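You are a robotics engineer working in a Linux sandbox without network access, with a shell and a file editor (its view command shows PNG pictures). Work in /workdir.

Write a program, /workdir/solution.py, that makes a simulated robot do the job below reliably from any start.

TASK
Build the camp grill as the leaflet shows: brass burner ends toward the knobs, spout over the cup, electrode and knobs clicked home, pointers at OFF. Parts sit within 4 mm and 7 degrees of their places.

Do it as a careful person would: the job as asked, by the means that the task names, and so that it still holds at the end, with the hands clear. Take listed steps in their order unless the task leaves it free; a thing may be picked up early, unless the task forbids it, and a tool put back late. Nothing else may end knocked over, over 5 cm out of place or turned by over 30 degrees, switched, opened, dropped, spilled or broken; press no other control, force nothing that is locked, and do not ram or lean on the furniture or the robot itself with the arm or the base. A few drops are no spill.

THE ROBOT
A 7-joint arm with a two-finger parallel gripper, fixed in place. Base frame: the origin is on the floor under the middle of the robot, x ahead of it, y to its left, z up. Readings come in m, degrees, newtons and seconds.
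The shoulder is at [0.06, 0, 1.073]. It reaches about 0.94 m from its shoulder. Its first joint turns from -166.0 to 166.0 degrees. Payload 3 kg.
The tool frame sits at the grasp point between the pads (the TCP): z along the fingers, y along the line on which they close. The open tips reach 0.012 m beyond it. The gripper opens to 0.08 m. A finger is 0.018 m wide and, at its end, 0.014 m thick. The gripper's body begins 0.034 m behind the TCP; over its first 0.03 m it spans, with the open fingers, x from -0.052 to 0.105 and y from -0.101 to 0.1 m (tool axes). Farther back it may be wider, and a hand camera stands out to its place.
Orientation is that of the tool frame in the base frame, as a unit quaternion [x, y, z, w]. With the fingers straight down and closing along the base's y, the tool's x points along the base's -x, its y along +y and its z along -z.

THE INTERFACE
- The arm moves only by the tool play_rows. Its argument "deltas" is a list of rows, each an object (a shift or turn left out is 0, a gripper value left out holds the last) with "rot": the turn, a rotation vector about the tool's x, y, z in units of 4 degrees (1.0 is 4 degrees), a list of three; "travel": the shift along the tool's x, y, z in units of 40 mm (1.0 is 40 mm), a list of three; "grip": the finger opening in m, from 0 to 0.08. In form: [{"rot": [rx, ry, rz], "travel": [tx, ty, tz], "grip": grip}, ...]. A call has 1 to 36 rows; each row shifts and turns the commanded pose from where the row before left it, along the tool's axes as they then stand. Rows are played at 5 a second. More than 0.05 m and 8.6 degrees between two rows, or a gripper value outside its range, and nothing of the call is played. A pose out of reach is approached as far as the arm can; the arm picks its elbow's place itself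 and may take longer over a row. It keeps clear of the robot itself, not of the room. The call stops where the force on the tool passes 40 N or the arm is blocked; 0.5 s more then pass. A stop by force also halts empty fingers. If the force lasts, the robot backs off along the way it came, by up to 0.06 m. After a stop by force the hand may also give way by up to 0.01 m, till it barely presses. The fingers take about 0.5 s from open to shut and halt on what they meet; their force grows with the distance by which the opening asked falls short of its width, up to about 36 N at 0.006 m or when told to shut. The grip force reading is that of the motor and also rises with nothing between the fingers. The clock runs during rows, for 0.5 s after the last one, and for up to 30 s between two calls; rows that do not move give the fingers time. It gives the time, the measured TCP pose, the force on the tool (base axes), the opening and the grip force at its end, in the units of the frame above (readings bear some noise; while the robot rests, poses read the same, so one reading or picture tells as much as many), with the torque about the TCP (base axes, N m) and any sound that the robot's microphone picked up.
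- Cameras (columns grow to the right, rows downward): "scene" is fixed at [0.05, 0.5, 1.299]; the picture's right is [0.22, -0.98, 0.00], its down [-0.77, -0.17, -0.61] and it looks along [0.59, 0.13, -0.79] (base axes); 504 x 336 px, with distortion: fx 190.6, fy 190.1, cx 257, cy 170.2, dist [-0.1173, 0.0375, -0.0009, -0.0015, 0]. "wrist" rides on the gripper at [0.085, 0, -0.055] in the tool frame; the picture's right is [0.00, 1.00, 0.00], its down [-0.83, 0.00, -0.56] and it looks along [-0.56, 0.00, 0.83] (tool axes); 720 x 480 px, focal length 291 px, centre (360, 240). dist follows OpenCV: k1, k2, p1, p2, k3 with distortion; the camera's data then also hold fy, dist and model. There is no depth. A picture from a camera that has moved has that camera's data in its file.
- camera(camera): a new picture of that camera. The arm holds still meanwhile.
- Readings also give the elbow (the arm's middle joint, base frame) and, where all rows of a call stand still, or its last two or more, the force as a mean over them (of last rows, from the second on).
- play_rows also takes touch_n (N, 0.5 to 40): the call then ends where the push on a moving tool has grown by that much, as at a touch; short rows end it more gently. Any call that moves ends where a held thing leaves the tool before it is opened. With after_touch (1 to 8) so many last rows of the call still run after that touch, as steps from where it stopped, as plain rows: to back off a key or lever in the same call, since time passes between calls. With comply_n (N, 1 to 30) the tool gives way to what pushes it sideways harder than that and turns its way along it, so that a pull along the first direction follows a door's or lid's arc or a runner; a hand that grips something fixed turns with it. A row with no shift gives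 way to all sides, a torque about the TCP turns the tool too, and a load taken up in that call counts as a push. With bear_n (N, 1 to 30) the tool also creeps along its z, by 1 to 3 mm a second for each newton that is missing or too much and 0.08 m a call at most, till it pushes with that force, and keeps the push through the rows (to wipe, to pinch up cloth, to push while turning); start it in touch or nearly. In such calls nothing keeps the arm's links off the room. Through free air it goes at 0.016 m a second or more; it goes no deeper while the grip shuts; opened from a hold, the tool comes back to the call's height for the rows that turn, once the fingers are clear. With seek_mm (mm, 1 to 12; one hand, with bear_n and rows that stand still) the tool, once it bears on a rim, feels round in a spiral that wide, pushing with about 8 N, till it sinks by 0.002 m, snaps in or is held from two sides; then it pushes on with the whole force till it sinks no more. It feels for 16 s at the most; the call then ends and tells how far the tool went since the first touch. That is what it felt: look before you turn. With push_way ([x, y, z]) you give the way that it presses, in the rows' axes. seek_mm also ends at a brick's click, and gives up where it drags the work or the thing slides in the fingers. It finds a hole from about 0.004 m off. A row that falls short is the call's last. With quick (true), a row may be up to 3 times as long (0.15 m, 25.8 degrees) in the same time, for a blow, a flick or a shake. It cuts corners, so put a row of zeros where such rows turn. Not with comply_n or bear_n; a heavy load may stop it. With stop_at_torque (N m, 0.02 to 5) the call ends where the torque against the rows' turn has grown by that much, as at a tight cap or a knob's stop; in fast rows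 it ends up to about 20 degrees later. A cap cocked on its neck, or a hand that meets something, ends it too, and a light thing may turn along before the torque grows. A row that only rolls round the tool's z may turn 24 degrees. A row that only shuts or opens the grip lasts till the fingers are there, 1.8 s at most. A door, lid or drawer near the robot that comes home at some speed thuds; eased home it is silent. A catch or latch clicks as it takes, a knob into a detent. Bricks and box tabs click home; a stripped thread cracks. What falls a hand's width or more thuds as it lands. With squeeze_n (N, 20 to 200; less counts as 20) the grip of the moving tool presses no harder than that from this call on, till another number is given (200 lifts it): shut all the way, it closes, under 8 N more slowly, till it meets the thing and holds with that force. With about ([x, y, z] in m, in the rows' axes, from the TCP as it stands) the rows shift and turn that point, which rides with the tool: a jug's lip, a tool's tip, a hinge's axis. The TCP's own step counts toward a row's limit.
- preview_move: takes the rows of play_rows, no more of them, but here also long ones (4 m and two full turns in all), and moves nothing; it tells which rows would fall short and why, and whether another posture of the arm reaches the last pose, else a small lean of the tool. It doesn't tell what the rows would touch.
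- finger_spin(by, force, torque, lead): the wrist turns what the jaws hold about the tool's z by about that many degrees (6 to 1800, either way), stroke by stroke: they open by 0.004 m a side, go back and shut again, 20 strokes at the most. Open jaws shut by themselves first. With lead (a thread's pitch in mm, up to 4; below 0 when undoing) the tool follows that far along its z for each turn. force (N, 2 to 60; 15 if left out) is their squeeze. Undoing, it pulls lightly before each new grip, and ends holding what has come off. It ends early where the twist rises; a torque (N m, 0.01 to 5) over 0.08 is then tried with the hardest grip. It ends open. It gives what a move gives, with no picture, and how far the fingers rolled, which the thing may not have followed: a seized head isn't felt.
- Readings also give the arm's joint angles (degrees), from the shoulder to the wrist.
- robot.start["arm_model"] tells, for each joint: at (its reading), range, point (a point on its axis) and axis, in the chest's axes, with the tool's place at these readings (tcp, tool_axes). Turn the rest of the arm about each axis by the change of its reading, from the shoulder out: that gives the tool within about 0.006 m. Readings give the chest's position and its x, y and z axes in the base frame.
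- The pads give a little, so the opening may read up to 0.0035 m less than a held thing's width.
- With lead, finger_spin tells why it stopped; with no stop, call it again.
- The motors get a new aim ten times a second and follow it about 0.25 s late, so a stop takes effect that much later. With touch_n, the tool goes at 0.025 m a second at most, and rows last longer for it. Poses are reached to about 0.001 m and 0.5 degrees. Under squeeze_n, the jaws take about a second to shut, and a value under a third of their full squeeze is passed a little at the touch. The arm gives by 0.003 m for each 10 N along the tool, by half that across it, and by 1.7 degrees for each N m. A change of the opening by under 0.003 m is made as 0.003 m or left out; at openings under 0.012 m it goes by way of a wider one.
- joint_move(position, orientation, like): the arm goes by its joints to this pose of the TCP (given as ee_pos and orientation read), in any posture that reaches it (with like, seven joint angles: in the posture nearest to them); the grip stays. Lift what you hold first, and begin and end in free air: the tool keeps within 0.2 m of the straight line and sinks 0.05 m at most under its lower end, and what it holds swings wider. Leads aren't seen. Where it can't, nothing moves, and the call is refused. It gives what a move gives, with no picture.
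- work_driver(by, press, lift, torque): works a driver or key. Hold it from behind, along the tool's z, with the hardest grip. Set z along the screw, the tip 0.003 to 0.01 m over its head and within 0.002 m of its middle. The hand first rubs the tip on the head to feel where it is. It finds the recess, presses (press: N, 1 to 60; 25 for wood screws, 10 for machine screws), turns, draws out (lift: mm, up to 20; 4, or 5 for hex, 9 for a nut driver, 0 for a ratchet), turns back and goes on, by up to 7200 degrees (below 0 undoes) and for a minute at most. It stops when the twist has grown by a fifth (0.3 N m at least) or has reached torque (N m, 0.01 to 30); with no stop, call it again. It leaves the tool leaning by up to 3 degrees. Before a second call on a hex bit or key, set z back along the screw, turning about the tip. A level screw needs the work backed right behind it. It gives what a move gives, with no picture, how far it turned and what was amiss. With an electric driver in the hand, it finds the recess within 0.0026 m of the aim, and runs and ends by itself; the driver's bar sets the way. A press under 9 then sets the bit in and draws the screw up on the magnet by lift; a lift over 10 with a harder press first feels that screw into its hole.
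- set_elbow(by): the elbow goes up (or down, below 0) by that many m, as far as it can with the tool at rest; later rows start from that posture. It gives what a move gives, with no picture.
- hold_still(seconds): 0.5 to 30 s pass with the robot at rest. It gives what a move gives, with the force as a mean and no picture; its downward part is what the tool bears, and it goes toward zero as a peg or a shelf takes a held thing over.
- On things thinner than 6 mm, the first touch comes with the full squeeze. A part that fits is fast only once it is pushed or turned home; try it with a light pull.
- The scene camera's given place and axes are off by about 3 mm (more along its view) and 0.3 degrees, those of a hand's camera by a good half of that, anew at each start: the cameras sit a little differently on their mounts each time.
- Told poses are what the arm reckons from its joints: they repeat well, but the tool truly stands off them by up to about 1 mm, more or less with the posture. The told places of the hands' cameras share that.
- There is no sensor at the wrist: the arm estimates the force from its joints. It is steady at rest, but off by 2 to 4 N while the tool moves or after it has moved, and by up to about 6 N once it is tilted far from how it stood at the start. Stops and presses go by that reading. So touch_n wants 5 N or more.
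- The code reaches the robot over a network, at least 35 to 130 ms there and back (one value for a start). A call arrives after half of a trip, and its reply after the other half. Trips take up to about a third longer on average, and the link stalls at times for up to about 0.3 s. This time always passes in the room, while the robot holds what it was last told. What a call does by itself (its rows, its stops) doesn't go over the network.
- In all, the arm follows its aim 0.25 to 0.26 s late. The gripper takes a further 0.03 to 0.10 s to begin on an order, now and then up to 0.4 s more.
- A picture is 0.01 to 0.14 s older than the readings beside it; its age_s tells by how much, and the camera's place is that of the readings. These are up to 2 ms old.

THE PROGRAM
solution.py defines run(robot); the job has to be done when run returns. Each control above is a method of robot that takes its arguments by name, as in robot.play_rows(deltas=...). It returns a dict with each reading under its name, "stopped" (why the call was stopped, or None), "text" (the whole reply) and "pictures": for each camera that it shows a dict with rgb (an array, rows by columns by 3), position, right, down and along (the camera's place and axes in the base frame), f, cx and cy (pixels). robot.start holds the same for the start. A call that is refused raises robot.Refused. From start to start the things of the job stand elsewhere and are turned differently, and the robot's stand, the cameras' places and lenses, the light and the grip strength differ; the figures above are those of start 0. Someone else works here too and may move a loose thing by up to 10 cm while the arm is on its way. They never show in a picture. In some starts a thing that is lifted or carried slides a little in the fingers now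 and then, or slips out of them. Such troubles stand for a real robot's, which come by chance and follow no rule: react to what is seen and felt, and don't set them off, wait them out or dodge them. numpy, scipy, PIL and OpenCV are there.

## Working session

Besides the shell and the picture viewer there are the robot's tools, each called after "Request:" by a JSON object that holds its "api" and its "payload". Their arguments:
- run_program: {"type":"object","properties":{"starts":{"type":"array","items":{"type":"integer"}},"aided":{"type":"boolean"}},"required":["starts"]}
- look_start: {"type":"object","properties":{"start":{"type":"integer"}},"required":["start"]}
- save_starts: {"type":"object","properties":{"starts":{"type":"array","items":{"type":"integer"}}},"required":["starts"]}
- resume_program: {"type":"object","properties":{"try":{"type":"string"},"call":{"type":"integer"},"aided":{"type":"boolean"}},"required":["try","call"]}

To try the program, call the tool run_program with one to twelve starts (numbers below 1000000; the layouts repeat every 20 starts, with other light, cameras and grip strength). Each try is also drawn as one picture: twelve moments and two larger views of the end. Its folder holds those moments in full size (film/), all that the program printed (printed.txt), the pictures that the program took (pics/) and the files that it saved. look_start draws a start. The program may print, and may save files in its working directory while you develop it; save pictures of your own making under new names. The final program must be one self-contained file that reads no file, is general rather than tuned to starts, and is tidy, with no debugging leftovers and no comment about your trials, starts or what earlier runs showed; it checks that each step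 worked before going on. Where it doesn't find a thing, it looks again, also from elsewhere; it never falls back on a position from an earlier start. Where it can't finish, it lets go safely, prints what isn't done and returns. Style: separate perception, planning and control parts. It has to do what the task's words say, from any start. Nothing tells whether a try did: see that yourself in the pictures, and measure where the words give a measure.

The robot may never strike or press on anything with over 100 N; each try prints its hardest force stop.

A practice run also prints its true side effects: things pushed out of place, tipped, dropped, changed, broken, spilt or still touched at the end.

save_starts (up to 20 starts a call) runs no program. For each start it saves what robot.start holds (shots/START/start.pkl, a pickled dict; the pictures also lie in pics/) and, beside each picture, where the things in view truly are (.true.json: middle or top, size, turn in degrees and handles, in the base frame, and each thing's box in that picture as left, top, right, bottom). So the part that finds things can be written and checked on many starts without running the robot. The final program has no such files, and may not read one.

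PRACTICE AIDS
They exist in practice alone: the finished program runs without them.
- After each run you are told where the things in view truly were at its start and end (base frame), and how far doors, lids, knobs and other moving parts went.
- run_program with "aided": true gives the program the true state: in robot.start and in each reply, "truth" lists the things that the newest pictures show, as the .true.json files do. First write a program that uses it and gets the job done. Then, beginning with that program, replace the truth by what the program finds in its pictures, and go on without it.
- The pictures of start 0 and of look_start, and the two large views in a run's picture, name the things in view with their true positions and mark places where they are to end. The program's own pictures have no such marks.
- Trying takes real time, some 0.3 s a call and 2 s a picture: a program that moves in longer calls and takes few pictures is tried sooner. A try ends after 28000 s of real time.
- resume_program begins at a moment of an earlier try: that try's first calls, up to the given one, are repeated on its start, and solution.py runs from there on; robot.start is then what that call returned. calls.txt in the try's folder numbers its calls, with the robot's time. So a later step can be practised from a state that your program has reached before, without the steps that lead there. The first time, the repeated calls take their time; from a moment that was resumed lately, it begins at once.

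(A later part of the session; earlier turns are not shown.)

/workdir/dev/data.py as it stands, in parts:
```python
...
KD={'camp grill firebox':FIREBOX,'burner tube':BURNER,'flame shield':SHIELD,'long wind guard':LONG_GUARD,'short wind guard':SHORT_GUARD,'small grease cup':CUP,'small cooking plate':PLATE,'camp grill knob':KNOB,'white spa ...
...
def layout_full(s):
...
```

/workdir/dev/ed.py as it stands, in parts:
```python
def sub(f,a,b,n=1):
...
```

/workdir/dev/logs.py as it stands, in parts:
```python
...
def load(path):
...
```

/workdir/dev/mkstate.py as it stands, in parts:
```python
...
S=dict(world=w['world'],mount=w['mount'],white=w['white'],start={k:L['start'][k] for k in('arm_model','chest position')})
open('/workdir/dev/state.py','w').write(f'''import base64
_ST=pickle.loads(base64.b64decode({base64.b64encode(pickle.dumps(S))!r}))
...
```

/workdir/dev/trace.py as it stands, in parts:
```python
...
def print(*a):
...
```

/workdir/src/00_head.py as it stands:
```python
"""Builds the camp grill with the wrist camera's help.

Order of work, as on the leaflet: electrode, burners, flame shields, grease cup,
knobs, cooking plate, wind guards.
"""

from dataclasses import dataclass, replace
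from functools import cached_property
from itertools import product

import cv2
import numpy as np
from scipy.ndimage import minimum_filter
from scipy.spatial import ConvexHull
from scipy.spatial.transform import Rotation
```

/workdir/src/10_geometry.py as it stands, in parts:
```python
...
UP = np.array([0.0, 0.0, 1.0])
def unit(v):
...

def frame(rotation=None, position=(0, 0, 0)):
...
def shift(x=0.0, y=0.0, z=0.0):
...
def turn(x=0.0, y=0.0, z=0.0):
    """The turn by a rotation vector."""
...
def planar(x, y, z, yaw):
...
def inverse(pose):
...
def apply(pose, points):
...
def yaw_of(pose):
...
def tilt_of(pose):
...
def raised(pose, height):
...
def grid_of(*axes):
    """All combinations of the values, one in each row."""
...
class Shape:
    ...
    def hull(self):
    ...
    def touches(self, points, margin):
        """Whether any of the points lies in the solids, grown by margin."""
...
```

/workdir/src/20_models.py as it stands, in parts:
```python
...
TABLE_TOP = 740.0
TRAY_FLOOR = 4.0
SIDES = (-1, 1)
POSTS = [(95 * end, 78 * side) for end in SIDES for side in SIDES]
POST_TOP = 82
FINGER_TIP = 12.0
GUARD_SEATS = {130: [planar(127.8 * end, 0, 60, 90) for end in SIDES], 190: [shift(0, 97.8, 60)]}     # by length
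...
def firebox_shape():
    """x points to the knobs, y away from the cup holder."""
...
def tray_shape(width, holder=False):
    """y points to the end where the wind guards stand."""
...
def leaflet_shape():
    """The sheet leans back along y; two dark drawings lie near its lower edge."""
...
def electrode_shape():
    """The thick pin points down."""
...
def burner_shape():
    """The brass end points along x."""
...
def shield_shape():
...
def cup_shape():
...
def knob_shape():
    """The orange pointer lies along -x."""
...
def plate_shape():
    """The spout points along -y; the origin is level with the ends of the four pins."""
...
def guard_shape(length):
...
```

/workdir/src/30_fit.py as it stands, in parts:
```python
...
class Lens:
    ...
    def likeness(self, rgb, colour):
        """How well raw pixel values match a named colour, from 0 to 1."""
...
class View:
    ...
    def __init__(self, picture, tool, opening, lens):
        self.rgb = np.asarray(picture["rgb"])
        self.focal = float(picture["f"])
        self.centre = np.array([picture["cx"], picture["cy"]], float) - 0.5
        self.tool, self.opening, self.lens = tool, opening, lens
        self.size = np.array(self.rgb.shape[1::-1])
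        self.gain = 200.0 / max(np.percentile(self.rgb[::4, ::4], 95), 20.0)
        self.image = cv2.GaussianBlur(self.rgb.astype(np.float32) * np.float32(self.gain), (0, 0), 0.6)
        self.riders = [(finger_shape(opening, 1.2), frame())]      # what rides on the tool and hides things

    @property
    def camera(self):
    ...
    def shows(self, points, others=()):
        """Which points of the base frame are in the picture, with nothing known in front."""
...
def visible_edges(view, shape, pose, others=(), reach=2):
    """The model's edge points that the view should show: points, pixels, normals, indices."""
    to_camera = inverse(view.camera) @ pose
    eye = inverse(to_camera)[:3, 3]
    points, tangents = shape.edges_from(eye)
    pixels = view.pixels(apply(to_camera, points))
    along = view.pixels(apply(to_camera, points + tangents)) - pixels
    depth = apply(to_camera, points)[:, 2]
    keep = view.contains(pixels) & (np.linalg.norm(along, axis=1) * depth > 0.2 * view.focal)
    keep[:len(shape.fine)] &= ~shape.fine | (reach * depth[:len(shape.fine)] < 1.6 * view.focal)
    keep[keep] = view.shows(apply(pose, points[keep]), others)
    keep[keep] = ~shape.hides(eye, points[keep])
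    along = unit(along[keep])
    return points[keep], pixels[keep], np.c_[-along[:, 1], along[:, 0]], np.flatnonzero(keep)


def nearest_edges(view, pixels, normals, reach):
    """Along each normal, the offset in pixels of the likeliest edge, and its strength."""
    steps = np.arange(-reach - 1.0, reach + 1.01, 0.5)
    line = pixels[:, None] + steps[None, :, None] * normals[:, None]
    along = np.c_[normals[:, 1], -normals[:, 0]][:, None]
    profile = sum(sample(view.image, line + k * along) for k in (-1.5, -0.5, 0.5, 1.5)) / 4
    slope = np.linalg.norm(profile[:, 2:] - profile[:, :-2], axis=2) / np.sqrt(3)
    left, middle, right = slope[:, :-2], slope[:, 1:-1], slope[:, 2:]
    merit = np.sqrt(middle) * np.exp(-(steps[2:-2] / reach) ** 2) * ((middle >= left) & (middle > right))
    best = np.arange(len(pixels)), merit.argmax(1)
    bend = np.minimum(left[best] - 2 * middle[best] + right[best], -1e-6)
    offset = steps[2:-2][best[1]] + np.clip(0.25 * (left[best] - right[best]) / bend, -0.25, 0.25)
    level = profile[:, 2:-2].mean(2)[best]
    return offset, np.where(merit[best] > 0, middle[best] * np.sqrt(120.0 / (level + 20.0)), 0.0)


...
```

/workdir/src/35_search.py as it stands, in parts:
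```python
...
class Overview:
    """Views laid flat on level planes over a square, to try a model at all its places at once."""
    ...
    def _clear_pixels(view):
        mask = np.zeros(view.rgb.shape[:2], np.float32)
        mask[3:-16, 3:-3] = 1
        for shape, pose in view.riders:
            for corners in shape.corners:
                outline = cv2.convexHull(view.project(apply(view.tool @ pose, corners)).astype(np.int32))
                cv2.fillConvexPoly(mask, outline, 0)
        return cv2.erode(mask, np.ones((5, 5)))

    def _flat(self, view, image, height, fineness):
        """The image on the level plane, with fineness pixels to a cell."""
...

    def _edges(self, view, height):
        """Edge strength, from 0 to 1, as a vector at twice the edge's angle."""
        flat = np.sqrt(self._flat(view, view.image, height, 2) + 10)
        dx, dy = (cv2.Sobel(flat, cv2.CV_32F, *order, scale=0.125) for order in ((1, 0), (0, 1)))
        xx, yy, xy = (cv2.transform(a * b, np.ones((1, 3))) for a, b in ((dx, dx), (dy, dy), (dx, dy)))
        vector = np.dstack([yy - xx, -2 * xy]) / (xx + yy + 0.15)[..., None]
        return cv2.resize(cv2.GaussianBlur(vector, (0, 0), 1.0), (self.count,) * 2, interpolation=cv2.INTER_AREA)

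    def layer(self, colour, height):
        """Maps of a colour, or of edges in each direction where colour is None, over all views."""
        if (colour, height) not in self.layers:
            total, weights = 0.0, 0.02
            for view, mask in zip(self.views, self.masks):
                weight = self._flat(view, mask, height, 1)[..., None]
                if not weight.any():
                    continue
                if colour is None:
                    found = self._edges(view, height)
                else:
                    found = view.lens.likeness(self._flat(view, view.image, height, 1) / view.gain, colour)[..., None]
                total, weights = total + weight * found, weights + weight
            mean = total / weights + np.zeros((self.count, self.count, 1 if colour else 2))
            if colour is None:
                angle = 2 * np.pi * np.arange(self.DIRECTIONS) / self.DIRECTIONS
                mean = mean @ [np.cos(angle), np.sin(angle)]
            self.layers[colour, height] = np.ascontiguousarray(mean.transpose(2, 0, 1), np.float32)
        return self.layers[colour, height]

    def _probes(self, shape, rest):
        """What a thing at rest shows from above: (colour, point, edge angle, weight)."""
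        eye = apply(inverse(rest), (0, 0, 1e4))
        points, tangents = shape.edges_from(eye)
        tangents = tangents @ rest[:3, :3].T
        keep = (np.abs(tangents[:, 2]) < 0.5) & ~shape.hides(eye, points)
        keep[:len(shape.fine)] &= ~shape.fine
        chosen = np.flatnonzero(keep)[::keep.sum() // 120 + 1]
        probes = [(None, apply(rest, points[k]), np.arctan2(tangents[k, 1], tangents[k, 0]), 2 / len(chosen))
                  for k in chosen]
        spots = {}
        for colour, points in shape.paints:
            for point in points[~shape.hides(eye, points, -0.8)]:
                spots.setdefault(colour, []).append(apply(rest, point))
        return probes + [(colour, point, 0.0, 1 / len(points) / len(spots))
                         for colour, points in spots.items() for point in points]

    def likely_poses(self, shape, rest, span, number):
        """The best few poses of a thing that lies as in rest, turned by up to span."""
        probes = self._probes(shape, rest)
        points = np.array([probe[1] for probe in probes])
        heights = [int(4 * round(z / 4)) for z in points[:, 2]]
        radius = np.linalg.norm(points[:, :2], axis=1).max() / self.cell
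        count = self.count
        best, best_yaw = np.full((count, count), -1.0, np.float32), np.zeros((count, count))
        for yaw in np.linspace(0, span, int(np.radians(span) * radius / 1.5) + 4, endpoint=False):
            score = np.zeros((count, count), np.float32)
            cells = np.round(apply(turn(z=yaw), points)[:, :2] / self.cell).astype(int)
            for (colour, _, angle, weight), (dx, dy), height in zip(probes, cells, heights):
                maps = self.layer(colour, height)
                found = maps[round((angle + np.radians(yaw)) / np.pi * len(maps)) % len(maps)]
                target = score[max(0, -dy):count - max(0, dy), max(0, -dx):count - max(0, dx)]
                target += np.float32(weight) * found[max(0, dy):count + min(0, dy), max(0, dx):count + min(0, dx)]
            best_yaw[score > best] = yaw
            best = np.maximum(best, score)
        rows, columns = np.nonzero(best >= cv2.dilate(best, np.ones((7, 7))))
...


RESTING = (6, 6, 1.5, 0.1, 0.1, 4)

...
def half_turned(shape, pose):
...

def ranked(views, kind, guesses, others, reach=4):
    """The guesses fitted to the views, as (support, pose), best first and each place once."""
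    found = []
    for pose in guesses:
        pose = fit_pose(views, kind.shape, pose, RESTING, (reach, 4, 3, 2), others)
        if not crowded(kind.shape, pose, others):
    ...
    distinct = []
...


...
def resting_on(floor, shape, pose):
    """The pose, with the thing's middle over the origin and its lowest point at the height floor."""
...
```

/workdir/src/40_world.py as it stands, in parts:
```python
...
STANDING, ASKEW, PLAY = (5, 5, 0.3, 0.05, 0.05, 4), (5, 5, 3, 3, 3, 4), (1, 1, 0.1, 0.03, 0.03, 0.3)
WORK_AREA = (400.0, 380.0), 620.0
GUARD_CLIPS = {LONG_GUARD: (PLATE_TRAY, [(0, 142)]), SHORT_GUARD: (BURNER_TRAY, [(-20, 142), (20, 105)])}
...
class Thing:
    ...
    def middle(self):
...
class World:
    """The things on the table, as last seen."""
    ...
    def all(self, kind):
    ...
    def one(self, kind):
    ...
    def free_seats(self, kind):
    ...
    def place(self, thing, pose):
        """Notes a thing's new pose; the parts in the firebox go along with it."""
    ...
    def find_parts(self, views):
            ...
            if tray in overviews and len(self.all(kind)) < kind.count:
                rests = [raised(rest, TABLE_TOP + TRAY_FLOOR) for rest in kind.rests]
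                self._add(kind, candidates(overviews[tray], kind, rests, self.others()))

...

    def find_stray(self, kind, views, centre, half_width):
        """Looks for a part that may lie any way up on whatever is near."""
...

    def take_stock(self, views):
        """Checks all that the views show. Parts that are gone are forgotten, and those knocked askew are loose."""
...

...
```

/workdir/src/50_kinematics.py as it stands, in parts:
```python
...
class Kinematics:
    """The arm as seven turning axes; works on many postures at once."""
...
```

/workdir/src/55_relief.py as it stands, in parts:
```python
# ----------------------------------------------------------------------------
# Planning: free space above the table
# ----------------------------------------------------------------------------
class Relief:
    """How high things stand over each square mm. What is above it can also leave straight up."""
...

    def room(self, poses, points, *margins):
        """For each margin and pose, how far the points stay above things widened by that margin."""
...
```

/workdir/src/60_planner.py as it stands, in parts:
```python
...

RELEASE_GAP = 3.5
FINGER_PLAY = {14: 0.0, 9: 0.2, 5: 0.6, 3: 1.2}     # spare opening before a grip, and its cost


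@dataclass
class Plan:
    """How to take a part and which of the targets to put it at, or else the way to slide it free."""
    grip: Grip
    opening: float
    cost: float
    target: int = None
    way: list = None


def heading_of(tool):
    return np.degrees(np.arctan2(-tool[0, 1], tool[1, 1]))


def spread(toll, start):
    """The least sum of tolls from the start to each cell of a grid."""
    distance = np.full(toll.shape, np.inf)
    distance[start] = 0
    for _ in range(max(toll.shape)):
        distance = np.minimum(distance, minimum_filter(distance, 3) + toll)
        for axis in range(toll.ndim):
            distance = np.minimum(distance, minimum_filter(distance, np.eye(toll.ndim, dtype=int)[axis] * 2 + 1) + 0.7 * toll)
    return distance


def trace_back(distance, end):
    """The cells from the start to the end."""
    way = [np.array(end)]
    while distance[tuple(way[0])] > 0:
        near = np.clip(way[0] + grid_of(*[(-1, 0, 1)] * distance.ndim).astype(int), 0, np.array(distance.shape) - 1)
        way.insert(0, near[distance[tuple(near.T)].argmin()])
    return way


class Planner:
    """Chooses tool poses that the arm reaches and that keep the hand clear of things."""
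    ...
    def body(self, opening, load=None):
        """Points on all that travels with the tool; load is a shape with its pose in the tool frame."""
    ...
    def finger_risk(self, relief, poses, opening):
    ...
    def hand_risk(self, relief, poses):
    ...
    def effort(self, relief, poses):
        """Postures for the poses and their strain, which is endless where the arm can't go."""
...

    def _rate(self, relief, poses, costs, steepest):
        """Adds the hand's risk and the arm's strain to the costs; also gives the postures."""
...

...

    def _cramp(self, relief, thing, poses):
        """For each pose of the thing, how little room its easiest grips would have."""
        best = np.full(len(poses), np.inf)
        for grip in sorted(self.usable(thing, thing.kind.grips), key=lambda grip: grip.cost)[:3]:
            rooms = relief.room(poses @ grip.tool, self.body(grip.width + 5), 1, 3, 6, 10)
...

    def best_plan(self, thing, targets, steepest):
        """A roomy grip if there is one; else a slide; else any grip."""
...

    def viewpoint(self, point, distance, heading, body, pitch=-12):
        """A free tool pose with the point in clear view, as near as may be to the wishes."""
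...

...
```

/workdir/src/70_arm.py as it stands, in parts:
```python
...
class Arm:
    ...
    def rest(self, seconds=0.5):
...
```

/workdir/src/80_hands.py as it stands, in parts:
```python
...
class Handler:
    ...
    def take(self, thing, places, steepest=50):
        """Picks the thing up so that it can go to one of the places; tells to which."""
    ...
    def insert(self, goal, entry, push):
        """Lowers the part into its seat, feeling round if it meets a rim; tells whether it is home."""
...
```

```bash
cd /workdir; cp -r src tmp/src_020; cat > src/25_kinds.py <<'E'
# ----------------------------------------------------------------------------
# Models: how each kind of thing rests, is gripped and is seated
# ----------------------------------------------------------------------------

def tool_down(heading, pitch=0.0):
    """Fingers down with the camera looking toward heading; pitch leans the fingers that way."""
    return turn(z=heading) @ turn(y=180 - pitch)


@dataclass(eq=False)
class Grip:
    tool: np.ndarray            # the tool's pose in the part's frame
    width: float
    cost: float = 0.0
    tilt: float = 0.0           # how far the part is tipped up while it is carried
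    bottoms: bool = False       # the fingertips go down till they touch


@dataclass(eq=False)
class Kind:
    name: str
    shape: Shape
    count: int = 1
    span: float = 360.0         # the turn after which it looks the same
    round: bool = False
    packed: tuple = (frame(),)  # how it may lie in its tray
    rests: tuple = (frame(),)   # how it may lie on a level top
    leans: tuple = ()           # how else it may end up after a fall
    floor: float = None         # the height of its floor, if parts may be laid on that
    grips: tuple = ()
    spare_grips: tuple = ()     # those that only serve to lay it down elsewhere
    presses: tuple = ()         # where the fingertips may rest on it to slide it
    seats: tuple = ()           # its places in the firebox's frame
    stands: tuple = ()          # places there from which a lying one can be taken to its seat
    entry: float = 0.0          # how far above its seat it meets its guides
    way_in: tuple = ()          # the poses through which it goes into its guides, in the seat's frame
    aside: float = 0.0          # how far from the side the first close look is taken
    squeeze: float = 200.0
    push: float = 0.0           # the force that clicks it home


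def turned_alike(kind, pose, step=30):
    """The poses at which a part sits just as well as at this one; a round one is turned in steps."""
    return [pose @ turn(z=angle) for angle in np.arange(0, 360, step if kind.round else kind.span)]


def pinches(points, headings, width, pitches=(0,), cost=0.0, reach_cost=0.01):
    """Grips from above; those near the part's middle and with an upright tool cost least."""
    return [Grip(shift(*point) @ tool_down(heading, pitch), width,
                 cost + reach_cost * np.hypot(*point[:2]) + abs(pitch) / 30)
            for point in points for heading in headings for pitch in pitches]


def pinches_all_round(centre, headings, width, depths):
    """Grips from every side about the closing line, with the tool's point so far short of the centre."""
    return [Grip(shift(*centre) @ tool_down(heading, pitch) @ shift(z=-depth), width, depth / 10)
            for heading in headings for pitch in range(0, 360, 15) for depth in depths]


def lying(rest, grips):
    """Grips that are told for a part lying as in rest, in the part's own frame."""
    return [replace(grip, tool=inverse(rest) @ grip.tool) for grip in grips]


ALONG_Y, ALONG_X, ALL_ROUND = (0, 180), (90, 270), range(0, 360, 30)
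LEANS = (0, -10, 10, -20, 20)
ON_ITS_SIDE = shift(0, 22, 6.5) @ turn(x=90)


def electrode_kind():
    """A lying electrode is first stood in a post. A hemmed-in one is pinched by its ends, above its pins."""
    across = [Grip(shift(0, -along, 14 + abs(pitch) / 6.5) @ tool_down(90, pitch), 13, abs(pitch) / 30 + abs(along - 2) / 10)
              for along in (2, 6, -2) for pitch in (0, -10, 10, 20)]
    off_middle = [Grip(shift(0, -along, FINGER_TIP + tip) @ tool_down(heading), 13, abs(along) / 10 + tip / 5)
                  for along in (1, 6, 10, 14, 17, -4, -8, -12, -15) for heading in ALONG_X for tip in (2, 5, 8)]
    by_ends = []
    for angle, heading, above, aside in grid_of((0, -15, 15, -30, 30, -45, 45), ALONG_Y, (2.8, 3.6, 4.3), (0, -4, 4)):
        width = np.dot((26.5, 2 * np.sqrt(6.5 ** 2 - above ** 2)), np.abs(turn(z=angle)[:2, 0]))
        tool = shift(0, -0.75, 6.5 + above + FINGER_TIP) @ tool_down(heading + angle) @ shift(aside)
        by_ends.append(Grip(tool, width, above + abs(angle) / 45 + abs(aside * (10 + abs(angle))) / 100))
    return Kind("electrode", electrode_shape(), round=True, packed=(shift(z=2), ON_ITS_SIDE), rests=(ON_ITS_SIDE,),
                leans=[turn(x=angle) for angle in (0, 25, 50, 130, 155, 180)],
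                grips=pinches([(0, 0, 29)], ALL_ROUND, 13, (0, -15, 15)) + lying(ON_ITS_SIDE, across),
                spare_grips=lying(ON_ITS_SIDE, off_middle + by_ends), seats=(shift(0, 0, 22.5),), entry=9, push=25,
                stands=[shift(x, y, POST_TOP - 9.5) for x, y in POSTS])


def tipped(angle):
    """The plate in its own frame, opened like a lid about its back pins, or its front pins for an angle below 0."""
    hinge = shift(0, 78 * np.sign(angle), 2.5)
    return raised(hinge, 10 * np.sin(np.radians(abs(angle)))) @ turn(x=-angle) @ inverse(hinge)


def plate_grips():
    """Held level by its rim the plate pries the fingers open, so it is carried hanging."""
    return [Grip(shift(x, 86 * side, 26) @ tool_down(heading), 4, (40 - tilt) / 8 + (x / 25) ** 2, -side * tilt, True)
            for x, side in ((0, 1), (-25, 1), (25, 1), (-20, -1), (20, -1), (-35, -1), (35, -1))
            for heading in ALONG_Y for tilt in (40, 34, 28, 22, 15)]


def guard_kind(name, length):
    """A guard has little play lengthwise: one corner goes in first and is slid to its channel's end.

    One that lies flat is pinched by its edges and propped on the plate's rim, where its faces can be gripped.
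    """
    seats, corner = GUARD_SEATS[length], shift(length / 2)
    slanted = corner @ turn(y=np.degrees(7 / length)) @ inverse(corner)
    way_in = [shift(x, 0, z) @ slanted for x, z in ((-3, 26), (-3, 18), (2.2, 18))] + [shift(2.2, 0, 10), shift(0, 0, 8)]
    points = grid_of(np.linspace(22 - length / 2, length / 2 - 22, 7), (0,), (61,))
    grips = [grip for pitch in (12, 22, 0, -12, 32, -22, 42)
             for grip in pinches(points, ALONG_Y, 2.8, (pitch,), (abs(pitch - 12) - abs(pitch)) / 30, 0.025)]
    flat = [shift(z=1.4) @ turn(x=90) @ turn(z=angle) @ shift(z=-34) for angle in (0, 180)]
    by_edges = [Grip(shift(x, 0, FINGER_TIP + tip) @ tool_down(heading), 68, abs(x) / 15 + tip / 5, bottoms=True)
                for x in (0, -15, 15, -30, 30) for heading in ALONG_Y for tip in (0.6, 1.6, 2.8)]
    stands = [turn(z=angle) @ shift(0, -rim, PLATE_SEAT + 30) @ turn(x=66) @ shift(0, 4.5, -40)
              for angle, rim in ((0, 84.4), (180, 84.4), (90, 114.4), (270, 114.4)) if rim < 90 or length < 160]
    return Kind(name, guard_shape(length), len(seats), 180, rests=flat[:1], grips=grips,
                leans=[turn(x=angle) for angle in (0, 15, 30, 45, 135, 150, 165)],
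                spare_grips=lying(flat[0], by_edges) + lying(flat[1], by_edges),
                seats=seats, stands=stands, entry=22, way_in=way_in, aside=60)


PLATE_SEAT = 73.3
FIREBOX = Kind("firebox", firebox_shape())
LEAFLET = Kind("leaflet", leaflet_shape())
BURNER_TRAY = Kind("burner tray", tray_shape(260), span=180, floor=TRAY_FLOOR)
PLATE_TRAY = Kind("plate tray", tray_shape(270, holder=True), span=180, floor=TRAY_FLOOR)
ELECTRODE = electrode_kind()
BURNER = Kind("burner", burner_shape(), 2, rests=[turn(x=angle) for angle in (0, 90, 180, 270)],
              grips=pinches(grid_of((0, -20, 20, -40, 40), (0,), (16,)), ALONG_Y, 20, LEANS),
              seats=[shift(0, 45 * side, 29) for side in SIDES], entry=11)
SHIELD = Kind("flame shield", shield_shape(), 2, 180, rests=[turn(x=angle) for angle in (0, 156)],
              grips=pinches(grid_of((0, -25, 25, -50, 50), (0,), (14,)), ALONG_Y, 40)
              + pinches(grid_of((0, -25, 25, -50, 50), (0,), (15.2,)), ALONG_Y, 40, (-10, 10), 0.6),
              presses=pinches([(0, 14 * side, 16.7 + FINGER_TIP) for side in SIDES], ALONG_X, 70, LEANS),
              seats=[shift(0, 45 * side, 52) for side in SIDES], entry=10)
CUP = Kind("grease cup", cup_shape(), span=180,
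           rests=[frame(), turn(x=90), turn(x=-90), turn(y=90), turn(y=-90), turn(x=180)],
           grips=pinches([(0, 0, 31)], ALONG_X, 55.2, LEANS)
           + pinches([(-27, 0, 31), (27, 0, 31)], ALONG_X, 1.2, LEANS, 1.0)
           + pinches([(0, -19, 31), (0, 19, 31)], ALONG_Y, 1.2, LEANS, 1.0),
           spare_grips=pinches_all_round((0, 0, 18), ALONG_X, 55.2, (4, 12))
           + pinches_all_round((0, 0, 18), ALONG_Y, 39.2, (4, 12)),
           seats=(shift(0, -118, 29),), entry=16, squeeze=20)
KNOB = Kind("knob", knob_shape(), 2,
            rests=[frame(), turn(x=131), turn(x=-131), turn(x=180), *(turn(x=90) @ turn(z=angle) for angle in ALL_ROUND)],
            grips=pinches([(0, 0, 31.8)], ALONG_Y, 11) + pinches([(0, 0, 15)], ALL_ROUND, 33, cost=1.5),
            spare_grips=pinches_all_round((0, 0, 9), range(0, 360, 15), 33, (0, 6)),
            seats=[shift(165, 45 * side, 61.5) for side in SIDES], entry=14, push=25)
PLATE = Kind("cooking plate", plate_shape(), floor=12.7, grips=plate_grips(), seats=(shift(z=PLATE_SEAT),), entry=9)
SHORT_GUARD = guard_kind("short wind guard", 130)
LONG_GUARD = guard_kind("long wind guard", 190)

ORDER = (ELECTRODE, BURNER, SHIELD, CUP, KNOB, PLATE, SHORT_GUARD, LONG_GUARD)
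E
python3 - <<'E'
s=open('/workdir/src/60_planner.py').read()
a=s.index('RELEASE_GAP'); b=s.index('def heading_of')
s=s[:a]+'''RELEASE_GAP = 3.5
FINGER_PLAY = {14: 0.0, 9: 0.2, 5: 0.6, 3: 1.2}     # spare opening before a grip, and its cost


@dataclass(eq=False)
class Place:
    """Where a part may be put: a seat, or a stopover from which it can be gripped better."""
    host: Thing
    local: np.ndarray
    entry: float = 0.0
    seat: int = None
    cost: float = 0.0

    @property
    def pose(self):
        return self.host.pose @ self.local


@dataclass
class Plan:
    """How to take a part and where to put it, or else the way to slide it free."""
    grip: Grip
    opening: float
    cost: float
    place: Place = None
    way: list = None


def way_out(tool):
    """The steepest direction in which open fingers can leave what lies between them."""
    return unit(UP - tool[2, 1] * tool[:3, 1] - 1e-3 * tool[:3, 2])


def steepness(tools):
    """The cost of tool poses that are not upright; most of it goes to jaws that don't close level."""
    return (1 + tools[..., 2, 2]) + 3 * np.abs(tools[..., 2, 1])


'''+s[b:]
a=s.index('    def _rate(self'); b=s.index('    def _cramp(')
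s=s[:a]+'''    def _rate(self, relief, poses, costs):
        """Adds the hand's risk and the arm's strain to the costs; also gives the postures."""
        costs = np.where(poses[:, 2, 2] > 0.1, np.inf, costs)
        joints = np.zeros((len(poses), 7))
        for measure in ("hand", "arm"):
            good = np.isfinite(costs)
            if good.any() and measure == "hand":
                costs[good] += self.hand_risk(relief, poses[good])
            elif good.any():
                joints[good], strain = self.effort(relief, poses[good])
                costs[good] += strain + self.effort(relief, shift(z=70) @ poses[good])[1]
        return costs, joints

    def _rate_grips(self, relief, holds, costs):
        """The same for pairs of a part's pose and a grip, both at rest and tipped up."""
        if any(grip.tilt for _, grip in holds):
            costs = self._rate(relief, np.array([raised(pose @ tipped(grip.tilt) @ grip.tool, 30)
                                                 for pose, grip in holds]), costs)[0]
        return self._rate(relief, np.array([pose @ grip.tool for pose, grip in holds]), costs)

    def usable(self, thing, grips):
        """The likeliest grips that come from above as the thing now lies, and don't run into it."""
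        def clear(grip):
            shape, way = thing.kind.shape, way_out(thing.pose @ grip.tool) @ thing.pose[:3, :3]
            fingers = apply(grip.tool, self.fingers(grip.width + 3)[::5])
            return not shape.touches(apply(grip.tool, self.hand), 3) and (
                shape.touches(fingers, 0) or not any(shape.touches(fingers + back * way, 0) for back in (8, 16, 30)))

        grips = sorted((grip for grip in grips if (thing.pose @ grip.tool)[2, 2] < -0.25),
                       key=lambda grip: grip.cost + steepness(thing.pose @ grip.tool))
        return [grip for grip in grips[:240] if clear(grip)]

    def picks(self, relief, thing, grips):
        """The grips that can be had where the thing lies: (grip, opening, cost, posture)."""
        grips = self.usable(thing, grips)
        if not grips:
            return []
        tools = np.array([thing.pose @ grip.tool for grip in grips])
        options = np.array([[self.finger_risk(relief, [tool], min(grip.width + play, 80))[0] + cost
                             for play, cost in FINGER_PLAY.items()] for grip, tool in zip(grips, tools)])
        options[np.isinf(options[:, -1])] = np.inf
        openings = np.array(list(FINGER_PLAY))[options.argmin(1)] + [grip.width for grip in grips]
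        costs = options.min(1) + steepness(tools) + [grip.cost for grip in grips]
        costs, joints = self._rate_grips(relief, [(thing.pose, grip) for grip in grips], costs)
        return [pick for pick in zip(grips, openings, costs, joints) if np.isfinite(pick[2])]

    def plans(self, relief, picks, places):
        """Yields the ways to put a part at one of the places after one of the picks, about best first."""
        pairs = [(pick, place, place.pose @ pick[0].tool) for pick, place in product(picks, places)]
        pairs = sorted(((pick[2] + place.cost + steepness(tool), pick, place, tool) for pick, place, tool in pairs
                        if tool[2, 2] < 0.1), key=lambda pair: pair[0])
        for first in range(0, len(pairs), 500):
            costs, picks, places, tools = zip(*pairs[first:first + 500])
            costs = [cost + self.finger_risk(relief, [tool], pick[0].width + RELEASE_GAP)[0]
                     for cost, pick, tool in zip(costs, picks, tools)]
            costs, joints = self._rate_grips(relief, [(place.pose, pick[0]) for pick, place in zip(picks, places)], costs)
            costs += np.abs(joints - [pick[3] for pick in picks])[:, 4:].sum(1) / 300
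            for k in np.argsort(costs)[:np.isfinite(costs).sum()]:
                yield Plan(*picks[k][:2], costs[k], places[k])

    def seating(self, thing, relief=None):
        """The best plan that takes the thing straight to a free seat, if there is one."""
        kind, relief = thing.kind, relief or self.relief(thing)
        seats = [Place(self.world.one(FIREBOX), pose, kind.entry, seat) for seat in self.world.free_seats(kind)
                 for pose in turned_alike(kind, kind.seats[seat])]
        return next(self.plans(relief, self.picks(relief, thing, kind.grips), seats), None)

    def stands(self, relief, thing):
        """The stands on the grill from which the thing could go on to a seat."""
        kind, firebox = thing.kind, self.world.one(FIREBOX)
        onward = [(stand, self.seating(Thing(kind, firebox.pose @ stand), relief)) for stand in kind.stands]
        return [Place(firebox, pose, 9, cost=plan.cost) for stand, plan in onward if plan
                for pose in turned_alike(kind, stand)]

    def open_spots(self, relief, thing):
        """For each tray and the plate, the point of its floor with the most room round it."""
        for host in self.world.things:
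            if host.kind.floor and host is not thing and tilt_of(host.pose) < 3:
                points = grid_of(*np.outer(host.kind.shape.hull.max(0)[:2], np.linspace(-0.7, 0.7, 9)), (host.kind.floor,))
                rooms = relief.room([host.pose @ shift(*point) for point in points], [(0, 0, 2)], 20, 30, 40, 55, 70)
                yield host, points[((rooms > 0).sum(0) - np.hypot(*points.T[:2]) / 200).argmax()]

    def lay_downs(self, relief, thing):
        """Open places where the thing can be let go so that it comes to rest as near upright as may be."""
        shape, turns = thing.kind.shape, []
        rests = [(thing.pose[:3, :3] @ rest[2, :3], round(tilt_of(rest))) for rest in thing.kind.rests]
        for tilt in {tilt for _, tilt in rests if tilt < tilt_of(thing.pose) + 30}:
            top = max((top for top, its_tilt in rests if its_tilt == tilt), key=lambda top: top[2])
            angle = np.degrees(np.arccos(np.clip(top[2], -1, 1)))
            for short in (0, 14, 28)[:1 + 2 * int(angle > 45)]:
                pose = turn(*unit(np.cross(top, UP)) * (angle - short)) @ thing.pose
                turns.append((turn(z=-yaw_of(pose)) @ pose, tilt / 12 + short / 12))
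        places = [Place(host, shift(*spot[:2]) @ resting_on(spot[2], shape, turn(z=yaw) @ pose), cost=cost)
                  for host, spot in self.open_spots(relief, thing) for pose, cost in turns for yaw in ALL_ROUND]
        rooms = relief.room([place.pose for place in places], shape.skin(10), 6)[0] if places else []
        return [place for place, room in zip(places, rooms) if room > -2]

    def best_plan(self, thing):
        """Straight to a seat with a roomy grip if that can be; else a slide, a tight grip or a stopover."""
        kind, relief = thing.kind, self.relief(thing)
        plan = self.seating(thing, relief)
        if plan is None or plan.opening < plan.grip.width + 5:
            plan = self.slide(relief, thing) or plan
        if plan is None and kind.stands:
            grips = kind.grips if kind.round else [*kind.grips, *kind.spare_grips]
            plan = next(self.plans(relief, self.picks(relief, thing, grips), self.stands(relief, thing)), None)
        if plan is None:
            picks = self.picks(relief, thing, [*kind.grips, *kind.spare_grips])
            plan = next(self.plans(relief, picks, self.lay_downs(relief, thing)), None)
        return plan

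    def slide(self, relief, thing):
        """For a hemmed-in thing: where to press on it, and its way to a place where it can be gripped."""
        presses = self.usable(thing, thing.kind.presses)
        if not presses:
            return None
        steps = np.arange(-30, 31) * 3.5
        moves, size = grid_of(steps, steps, (0,)), (len(steps),) * 2
        poses = np.array([shift(*move) @ thing.pose for move in moves])
        skin = thing.kind.shape.skin(14) + 2 * thing.pose[2, :3]
        rubbing = np.dot((60, 6, 1), np.array(relief.room(poses, skin, 0, 1, 4)) < 0)
        near = (rubbing < 60) | (np.linalg.norm(moves, axis=1) < 6)
        start, ways = (30, 30), []
        for press in presses:
            toll = np.full(len(poses), np.inf)
            clear = relief.room(poses[near] @ press.tool, self.body(press.width), 2)[0] > 0
            toll[near] = np.where(clear, 1 + rubbing[near], np.inf)
            toll = toll.reshape(size)
            if not np.isfinite(toll[start] + self._rate(relief, (thing.pose @ press.tool)[None], [0.0])[0][0]):
                continue
            distance = spread(toll, start)
            behind = moves[:, :2] @ (thing.middle - (thing.pose @ press.tool)[:3, 3])[:2] > -1
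            reached = np.flatnonzero(np.isfinite(distance.ravel()) & (rubbing < 6) & behind)
            total = distance.ravel()[reached] + self._cramp(relief, thing, poses[reached])
            for end in reached[np.argsort(total)[:40:8]]:
                if self.seating(Thing(thing.kind, poses[end]), relief):
                    way = trace_back(distance, np.unravel_index(end, size))
                    way = [inverse(thing.pose) @ poses[np.ravel_multi_index(cell, size)] for cell in way]
                    ways.append(Plan(press, press.width, total[reached == end][0], way=way))
                    break
            if len(ways) > 1:
                break
        return min(ways, key=lambda plan: plan.cost, default=None)

'''+s[b:]
a=s.index('    def best_plan(self, thing, targets'); b=s.index('    def viewpoint(')
s=s[:a]+s[b:]
s=s.replace("for grip in sorted(self.usable(thing, thing.kind.grips), key=lambda grip: grip.cost)[:3]:","for grip in self.usable(thing, thing.kind.grips)[:3]:")
open('/workdir/src/60_planner.py','w').write(s)
E
sed -i 's/for rest in kind.rests\]/for rest in kind.packed]/' src/40_world.py
cat > tmp/t10.py <<'E'
import sys; sys.path.insert(0,'dev')
from data import *
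cv2.setNumThreads(1)
st=pickle.load(open('shots/0/start.pkl','rb')); K=Kinematics(st['arm_model'],st['chest position'])
for s in map(int,sys.argv[1:]):
    W=layout_full(s); P=Planner(K,W); t=W.one(ELECTRODE)
    if not t or tilt_of(t.pose)<45: continue
    t.pose[2,3]+=750.5-t.middle[2]
    for flip in (0,1):
        t0=time.time()
        if flip: t.pose=half_turned(t.kind.shape,t.pose)
        p=P.best_plan(t)
        if p:
            g=ON_ITS_SIDE@p.grip.tool
            o='%s c%.1f play%.0f w%.1f'%(p.place.host.kind.name,p.cost,p.opening-p.grip.width,p.grip.width)+f' at {g[:3,3]-(0,0,12)} h{heading_of(g):.0f}'
        print(s,flip,o if p else 'NONE','%.0fs'%(time.time()-t0),flush=True)
E
(python3 tmp/t10.py 0 1 2 4 5 7 9 > tmp/o1.txt 2>&1 & python3 tmp/t10.py 10 11 14 15 16 19 > tmp/o2.txt 2>&1; wait; cat tmp/o1.txt tmp/o2.txt)
```

```text
0 0 cooking plate c12.9 play14 w27.8 at [ 0.   -0.75 10.8 ] h-30 6s
0 1 cooking plate c12.9 play14 w27.8 at [ 0.   -0.75 10.8 ] h-30 5s
1 0 firebox c4.0 play14 w13.0 at [ 0. -6.  2.] h90 3s
1 1 cooking plate c9.1 play14 w13.0 at [0. 8. 2.] h90 4s
2 0 cooking plate c14.3 play14 w26.5 at [ 4.   -0.75 10.8 ] h180 7s
2 1 cooking plate c14.3 play14 w26.5 at [-4.   -0.75 10.8 ] h-0 4s
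4 0 cooking plate c11.9 play14 w26.5 at [ 0.   -0.75 10.8 ] h180 3s
4 1 cooking plate c11.9 play14 w26.5 at [ 0.   -0.75 10.8 ] h-0 4s
5 0 cooking plate c10.7 play5 w13.0 at [  0. -17.   2.] h90 5s
5 1 cooking plate c10.9 play9 w26.5 at [ 0.   -0.75  9.3 ] h180 4s
7 0 firebox c3.2 play14 w13.0 at [ 0. -6.  2.] h90 1s
7 1 cooking plate c9.1 play14 w13.0 at [0. 8. 2.] h90 2s
9 0 plate tray c12.6 play3 w13.0 at [ 0. 15.  2.] h90 2s
9 1 plate tray c12.2 play5 w13.0 at [  0. -17.   2.] h-90 2s
10 0 cooking plate c13.2 play14 w25.6 at [ 0.   -0.75 10.8 ] h-45 6s
10 1 cooking plate c12.9 play14 w25.6 at [ 0.   -0.75 10.8 ] h135 5s
11 0 cooking plate c9.7 play5 w13.0 at [0. 8. 2.] h90 5s
11 1 firebox c4.3 play5 w13.0 at [ 0.   -6.    3.54] h90 3s
14 0 firebox c2.6 play9 w13.0 at [0. 2. 2.] h90 4s
14 1 firebox c3.0 play9 w13.0 at [ 0. -2.  2.] h90 5s
15 0 firebox c2.0 play9 w13.0 at [ 0. -2.  2.] h90 3s
15 1 firebox c2.7 play9 w13.0 at [0. 2. 2.] h90 3s
16 0 firebox c2.0 play14 w13.0 at [ 0. -2.  2.] h90 2s
16 1 firebox c2.4 play14 w13.0 at [ 0. -2.  2.] h90 4s
19 0 firebox c2.9 play5 w13.0 at [ 0. -2.  2.] h90 4s
19 1 firebox c3.5 play5 w13.0 at [0. 2. 2.] h90 3s
```

```bash
cd /workdir; cat > /tmp/ed2.py <<'E'
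import sys; sys.path.insert(0,'/workdir/dev')
from ed import sub
sub('25_kinds.py','(2.8, 3.6, 4.3)','(2.8, 4.1, 5.0)')
sub('25_kinds.py','''        width = np.dot((26.5, 2 * np.sqrt(6.5 ** 2 - above ** 2)), np.abs(turn(z=angle)[:2, 0]))
''','''        width = np.dot((26.5, 10.5), np.abs(turn(z=angle)[:2, 0]))
''')
sub('25_kinds.py','''above + abs(angle) / 45 + abs(aside * (10 + abs(angle))) / 100))''','''1.5 * above + abs(angle) / 45 + abs(aside * (10 + abs(angle))) / 100,
                            bottoms=above > 3))''')
sub('25_kinds.py','(0, 25, 50, 130, 155, 180)','(0, 25, 50, 70, 110, 130, 155, 180)')
# views that leave out what known things explain
sub('30_fit.py','''what rides on the tool and hides things
''','''what rides on the tool and hides things
        self.fresh = np.ones(self.rgb.shape[:2], np.uint8)          # the pixels whose edges count
''')
sub('30_fit.py','''    keep[keep] = view.shows(apply(pose, points[keep]), others)
''','''    keep[keep] = view.fresh[tuple(np.round(pixels[keep]).astype(int).T[::-1])] > 0
    keep[keep] = view.shows(apply(pose, points[keep]), others)
''')
sub('30_fit.py','''def nearest_edges(''','''def unexplained(view, things):
    """The view without the edges that the known things account for."""
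    rest = copy(view)
    rest.fresh = view.fresh.copy()
    for k, (shape, pose) in enumerate(things):
        _, pixels, normals, _ = visible_edges(view, shape, pose, things[:k] + things[k + 1:])
        along = 4 * normals[:, ::-1] * (1, -1)
        cv2.polylines(rest.fresh, list(np.round(np.stack([pixels - along, pixels + along], 1)).astype(np.int32)), False, 0, 3)
    return rest


def nearest_edges(''')
sub('00_head.py','from dataclasses','from copy import copy\nfrom dataclasses')
sub('35_search.py','''        mask = np.zeros(view.rgb.shape[:2], np.float32)
        mask[3:-16, 3:-3] = 1
''','''        mask = np.zeros(view.rgb.shape[:2], np.float32)
        mask[3:-16, 3:-3] = 1
''')
sub('35_search.py','''        return cv2.erode(mask, np.ones((5, 5)))''','''        return cv2.erode(mask, np.ones((5, 5))) * view.fresh''')
s=open('/workdir/src/35_search.py').read()
a=s.index('    def _edges('); b=s.index('    def _probes(')
s=s[:a]+'''    def _edges(self, view, height):
        """Edge strength, from 0 to 1, as a complex number at twice the edge's angle."""
        flat = np.sqrt(self._flat(view, view.image, height, 2) + 10)
        dx, dy = (cv2.Sobel(flat, cv2.CV_32F, *order, scale=0.125) for order in ((1, 0), (0, 1)))
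        xx, yy, xy = (cv2.transform(a * b, np.ones((1, 3))) for a, b in ((dx, dx), (dy, dy), (dx, dy)))
        vector = np.dstack([yy - xx, -2 * xy]) / (xx + yy + 0.15)[..., None]
        vector = cv2.resize(cv2.GaussianBlur(vector, (0, 0), 1.0), (self.count,) * 2, interpolation=cv2.INTER_AREA)
        return vector[..., 0] + 1j * vector[..., 1]

    def layer(self, colour, height):
        """The map of a colour, or of the edges where colour is None, over all views."""
        if (colour, height) not in self.layers:
            total, weights = np.zeros((self.count,) * 2, np.float32), 0.02
            for view, mask in zip(self.views, self.masks):
                weight = self._flat(view, mask, height, 1)
                if not weight.any():
                    continue
                if colour is None:
                    found = self._edges(view, height)
                else:
                    found = view.lens.likeness(self._flat(view, view.image, height, 1) / view.gain, colour)
                total, weights = total + weight * found, weights + weight
            self.layers[colour, height] = (total / weights).astype(np.float32 if colour else np.complex64)
        return self.layers[colour, height]

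    def _facing(self, colour, height, angle):
        """The same map, with only the edges that run at this angle."""
        step = 0 if colour else round(angle / np.pi * self.DIRECTIONS) % self.DIRECTIONS
        if (colour, height, step) not in self.layers:
            facing = self.layer(colour, height) * np.exp(-2j * np.pi * step / self.DIRECTIONS)
            self.layers[colour, height, step] = facing.real.astype(np.float32)
        return self.layers[colour, height, step]

'''+s[b:]
s=s.replace("def _probes(self, shape, rest):","def _probes(self, shape, rest, number):").replace("[::keep.sum() // 120 + 1]","[::keep.sum() // number + 1]")
s=s.replace("keep = (np.abs(tangents[:, 2]) < 0.5)","keep = (np.abs(tangents[:, 2]) < 0.75)")
a=s.index('    def likely_poses('); b=s.index('RESTING = ')
s=s[:a]+'''    def _yaws(self, points, span):
        radius = np.linalg.norm(points[:, :2], axis=1).max() / self.cell
        return np.linspace(0, span, int(np.radians(span) * radius / 1.5) + 4, endpoint=False)

    @staticmethod
    def _peaks(score, number):
        rows, columns = np.nonzero(score >= cv2.dilate(score, np.ones((7, 7))))
        order = np.argsort(-score[rows, columns])[:number]
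        return zip(rows[order], columns[order])

    def likely_poses(self, shape, rest, span, number):
        """The best few poses of a thing that lies as in rest, turned by up to span."""
        probes, count = self._probes(shape, rest, 120), self.count
        points = np.array([probe[1] for probe in probes])
        heights = [int(4 * round(z / 4)) for z in points[:, 2]]
        best, best_yaw = np.full((count, count), -1.0, np.float32), np.zeros((count, count))
        for yaw in self._yaws(points, span):
            score = np.zeros((count, count), np.float32)
            cells = np.round(apply(turn(z=yaw), points)[:, :2] / self.cell).astype(int)
            for (colour, _, angle, weight), (dx, dy), height in zip(probes, cells, heights):
                found = self._facing(colour, height, angle + np.radians(yaw))
                target = score[max(0, -dy):count - max(0, dy), max(0, -dx):count - max(0, dx)]
                target += np.float32(weight) * found[max(0, dy):count + min(0, dy), max(0, dx):count + min(0, dx)]
            best_yaw[score > best] = yaw
            best = np.maximum(best, score)
        return [planar(*(self.corner + self.cell * np.array([x, y])), 0, best_yaw[y, x]) @ rest
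                for y, x in self._peaks(best, number)]

    def _score(self, probes, poses, yaw):
        """How well the maps bear out the probes at each of the poses."""
        score, levels = np.zeros(len(poses), np.float32), np.arange(TABLE_TOP, TABLE_TOP + 160, 4)
        to_cells = np.diag([1 / self.cell, 1 / self.cell, 1 / 4, 1]) @ shift(*-self.corner, -TABLE_TOP)
        poses = np.float32(np.ascontiguousarray((to_cells @ poses)[:, :3].transpose(1, 2, 0)))
        for colour, point, angle, weight in probes:
            if colour not in self.layers:
                self.layers[colour] = np.array([self.layer(colour, height) for height in levels])
            x, y, z = (np.float32([*point, 1]) @ poses + 0.5).astype(np.int32)
            found = self.layers[colour].ravel().take((z * self.count + y) * self.count + x, mode="clip")
            score += np.float32(weight) * (found if colour else (found * np.complex64(np.exp(-2j * (angle + yaw)))).real)
        return score

    def fallen_poses(self, shape, rest, span, relief, settles, number):
        """The same for a thing that has come down on whatever stands there: (score, pose)."""
        rest = shift(*-apply(rest, shape.middle)) @ rest
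        probes, (feet, spacing) = self._probes(shape, rest, 60), underside(shape, rest)
        spots = self.corner + self.cell * grid_of(*[np.arange(self.count)] * 2)[:, ::-1]
        best, best_poses = np.full(len(spots), -1.0, np.float32), np.zeros((len(spots), 4, 4))
        for yaw in self._yaws(feet, span):
            poses = relief.dropped(spots, apply(turn(z=yaw), feet), spacing, settles) @ turn(z=yaw)
            score = self._score(probes, poses, np.radians(yaw))
            best_poses[score > best] = poses[score > best]
            best = np.maximum(best, score)
        cells = [y * self.count + x for y, x in self._peaks(best.reshape(self.count, -1), number)]
        return [(best[cell], best_poses[cell] @ rest) for cell in cells]


def underside(shape, rest):
    """Points a little within the outline on the underside of a thing at rest, and half their spacing."""
    size = np.ptp(apply(rest, shape.hull), axis=0)[:2]
    spacing = np.clip(np.sqrt(size.prod() / 50), 6, 24)
    points = apply(rest, shape.skin(spacing / 2))
    points[:, :2] *= np.clip(1 - (spacing + 3) / size, 0.05, 1)
    points = points[np.argsort(points[:, 2])]
    return points[np.unique(np.round(points[:, :2] / spacing), axis=0, return_index=True)[1]], int(spacing / 2)


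'''+s[b:]
s=s.replace('''def ranked(views, kind, guesses, others, reach=4):''','''def ranked(views, kind, guesses, others, reach=4, slack=RESTING):''').replace("pose, RESTING, (reach, 4, 3, 2), others)","pose, slack, (reach, 4, 3, 2), others)")
open('/workdir/src/35_search.py','w').write(s)

s=open('/workdir/src/55_relief.py').read()
s=s.replace("# Planning: free space above the table","# Geometry: free space above the table")
a=s.index('    def room(')
s=s[:a]+'''    def _heights(self, x, y, margin):
        """The height at these places of the map, with all things widened by the margin."""
        if margin not in self.maps:
            self.maps[margin] = cv2.dilate(self.maps[0], np.ones((2 * margin + 1,) * 2, np.uint8))
        rows, columns = self.maps[0].shape
        return self.maps[margin].take(np.clip(x + 0.5, 0, rows - 1).astype(np.int32) * columns
                                      + np.clip(y + 0.5, 0, columns - 1).astype(np.int32))

    def room(self, poses, points, *margins):
        """For each margin and pose, how far the points stay above things widened by that margin."""
        poses, points = (self.to_map @ np.reshape(poses, (-1, 4, 4))).astype(np.float32), np.float32(points).T
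        rooms = []
        for some in np.array_split(poses, len(poses) * points.shape[1] // 200000 + 1):
            x, y, z = (some[:, :3, :3] @ points + some[:, :3, 3:]).transpose(1, 0, 2)
            rooms.append([(z - self._heights(x, y, margin)).min(1) for margin in margins])
        return np.hstack(rooms)

    def dropped(self, spots, feet, margin, settles):
        """The poses of a body let down over each spot; one that settles tips till it is lowest."""
        centres = np.float32(apply(self.to_map, np.c_[spots, np.zeros(len(spots))])).T
        offsets, feet = np.float32(feet @ self.to_map[:3, :3].T), np.float32(feet)
        lifts = self._heights(offsets[:, :1] + centres[0], offsets[:, 1:2] + centres[1], margin) - feet[:, 2:]
        heights, slopes = lifts.max(0), np.zeros((len(spots), 2), np.float32)
        uneven = np.flatnonzero(np.ptp(lifts + feet[:, 2:], axis=0) > 2 if settles else [])
        lifts, along = lifts[:, uneven], np.float32(np.linalg.svd(feet[:, :2])[2])
        for step, way in product((0.3, 0.2, 0.1, 0.05, 0.025), (along[0], -along[0], along[1], -along[1])):
            tipped_lifts = lifts - (feet[:, :2] @ (step * way))[:, None]
            lower = tipped_lifts.max(0) < heights[uneven] - 0.1
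            lifts[:, lower] = tipped_lifts[:, lower]
            heights[uneven[lower]] = lifts[:, lower].max(0)
            slopes[uneven[lower]] += step * way
        poses = np.tile(np.eye(4), (len(spots), 1, 1))
        poses[:, :3, 3] = np.c_[spots, heights]
        if len(uneven):
            poses[uneven, :3, :3] = Rotation.from_rotvec(np.c_[slopes[uneven, ::-1] * (1, -1), 0 * uneven]).as_matrix()
        return poses
'''
open('/workdir/src/27_relief.py','w').write(s)
import os; os.remove('/workdir/src/55_relief.py')

s=open('/workdir/src/40_world.py').read()
a=s.index('    def find_stray('); b=s.index('    def take_stock(')
s=s[:a]+'''    def strays(self, kind, views, centre, half_width):
        """Where a part may be that has fallen any way up on whatever is near: (support, pose), best first."""
        others, long = self.others(), np.ptp(kind.shape.hull, axis=0).max() > 100
        views = [unexplained(view, others) for view in views]
        overview, relief = Overview(views, centre, half_width, 4.0 if long else 2.5), Relief(others, 0)
        found = [entry for rest in (*kind.rests, *kind.leans) for entry in overview.fallen_poses(
            kind.shape, rest, 360, relief, long and any(rest is known for known in kind.rests), 6)]
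        guesses = [pose for _, pose in sorted(found, key=lambda entry: -entry[0])[:30]]
        return ranked(views, kind, guesses, others, 6, FALLEN)

'''+s[b:]
s=s.replace("WORK_AREA =","FALLEN = (6, 6, 6, 8, 8, 8)\nWORK_AREA =")
open('/workdir/src/40_world.py','w').write(s)
E
python3 /tmp/ed2.py; cat > tmp/s1.py <<'E'
import sys; sys.path.insert(0,'dev')
from data import *
KN={k.name:k for k in KD.values()}
V,L=load(sys.argv[1]); kind=eval(sys.argv[2]); idx=list(map(int,sys.argv[3:]))
W=World(); W.things=[Thing(KN[n],p,s) for n,p,s in L['views'][idx[-1]+1]['world']]
T=[t for t in V[idx[-1]].truth if KD.get(t['name']) is kind]; print([(t['centre'],t['yaw'],t['tilt']) for t in T],[t.middle for t in W.all(kind)])
t0=time.time(); c=V[idx[0]-1].tool[:3,3]
for q,p in W.strays(kind,[V[i] for i in idx],c,200)[:6]: print('%.2f'%q,apply(p,kind.shape.middle),'%.0f %.0f'%(yaw_of(p),tilt_of(p)))
print(time.time()-t0)
E
python3 tmp/s1.py 020_start12 KNOB 54 55 56
```

```text
[([0.426, 0.291, 0.814], -47.0, 131), ([-0.021, 0.544, 0.758], 128.0, 0)] [array([-20.63, 543.24, 758.4 ])]
0.16 [319.38 380.09 781.17] -51 88
0.12 [321.68 343.69 826.41] -46 94
0.11 [392.32 298.49 816.91] 46 83
0.10 [360.6  301.68 823.81] -133 95
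0.09 [414.71 319.93 813.95] 42 86
0.09 [458.29 270.78 814.16] 41 92
10.565614461898804
```

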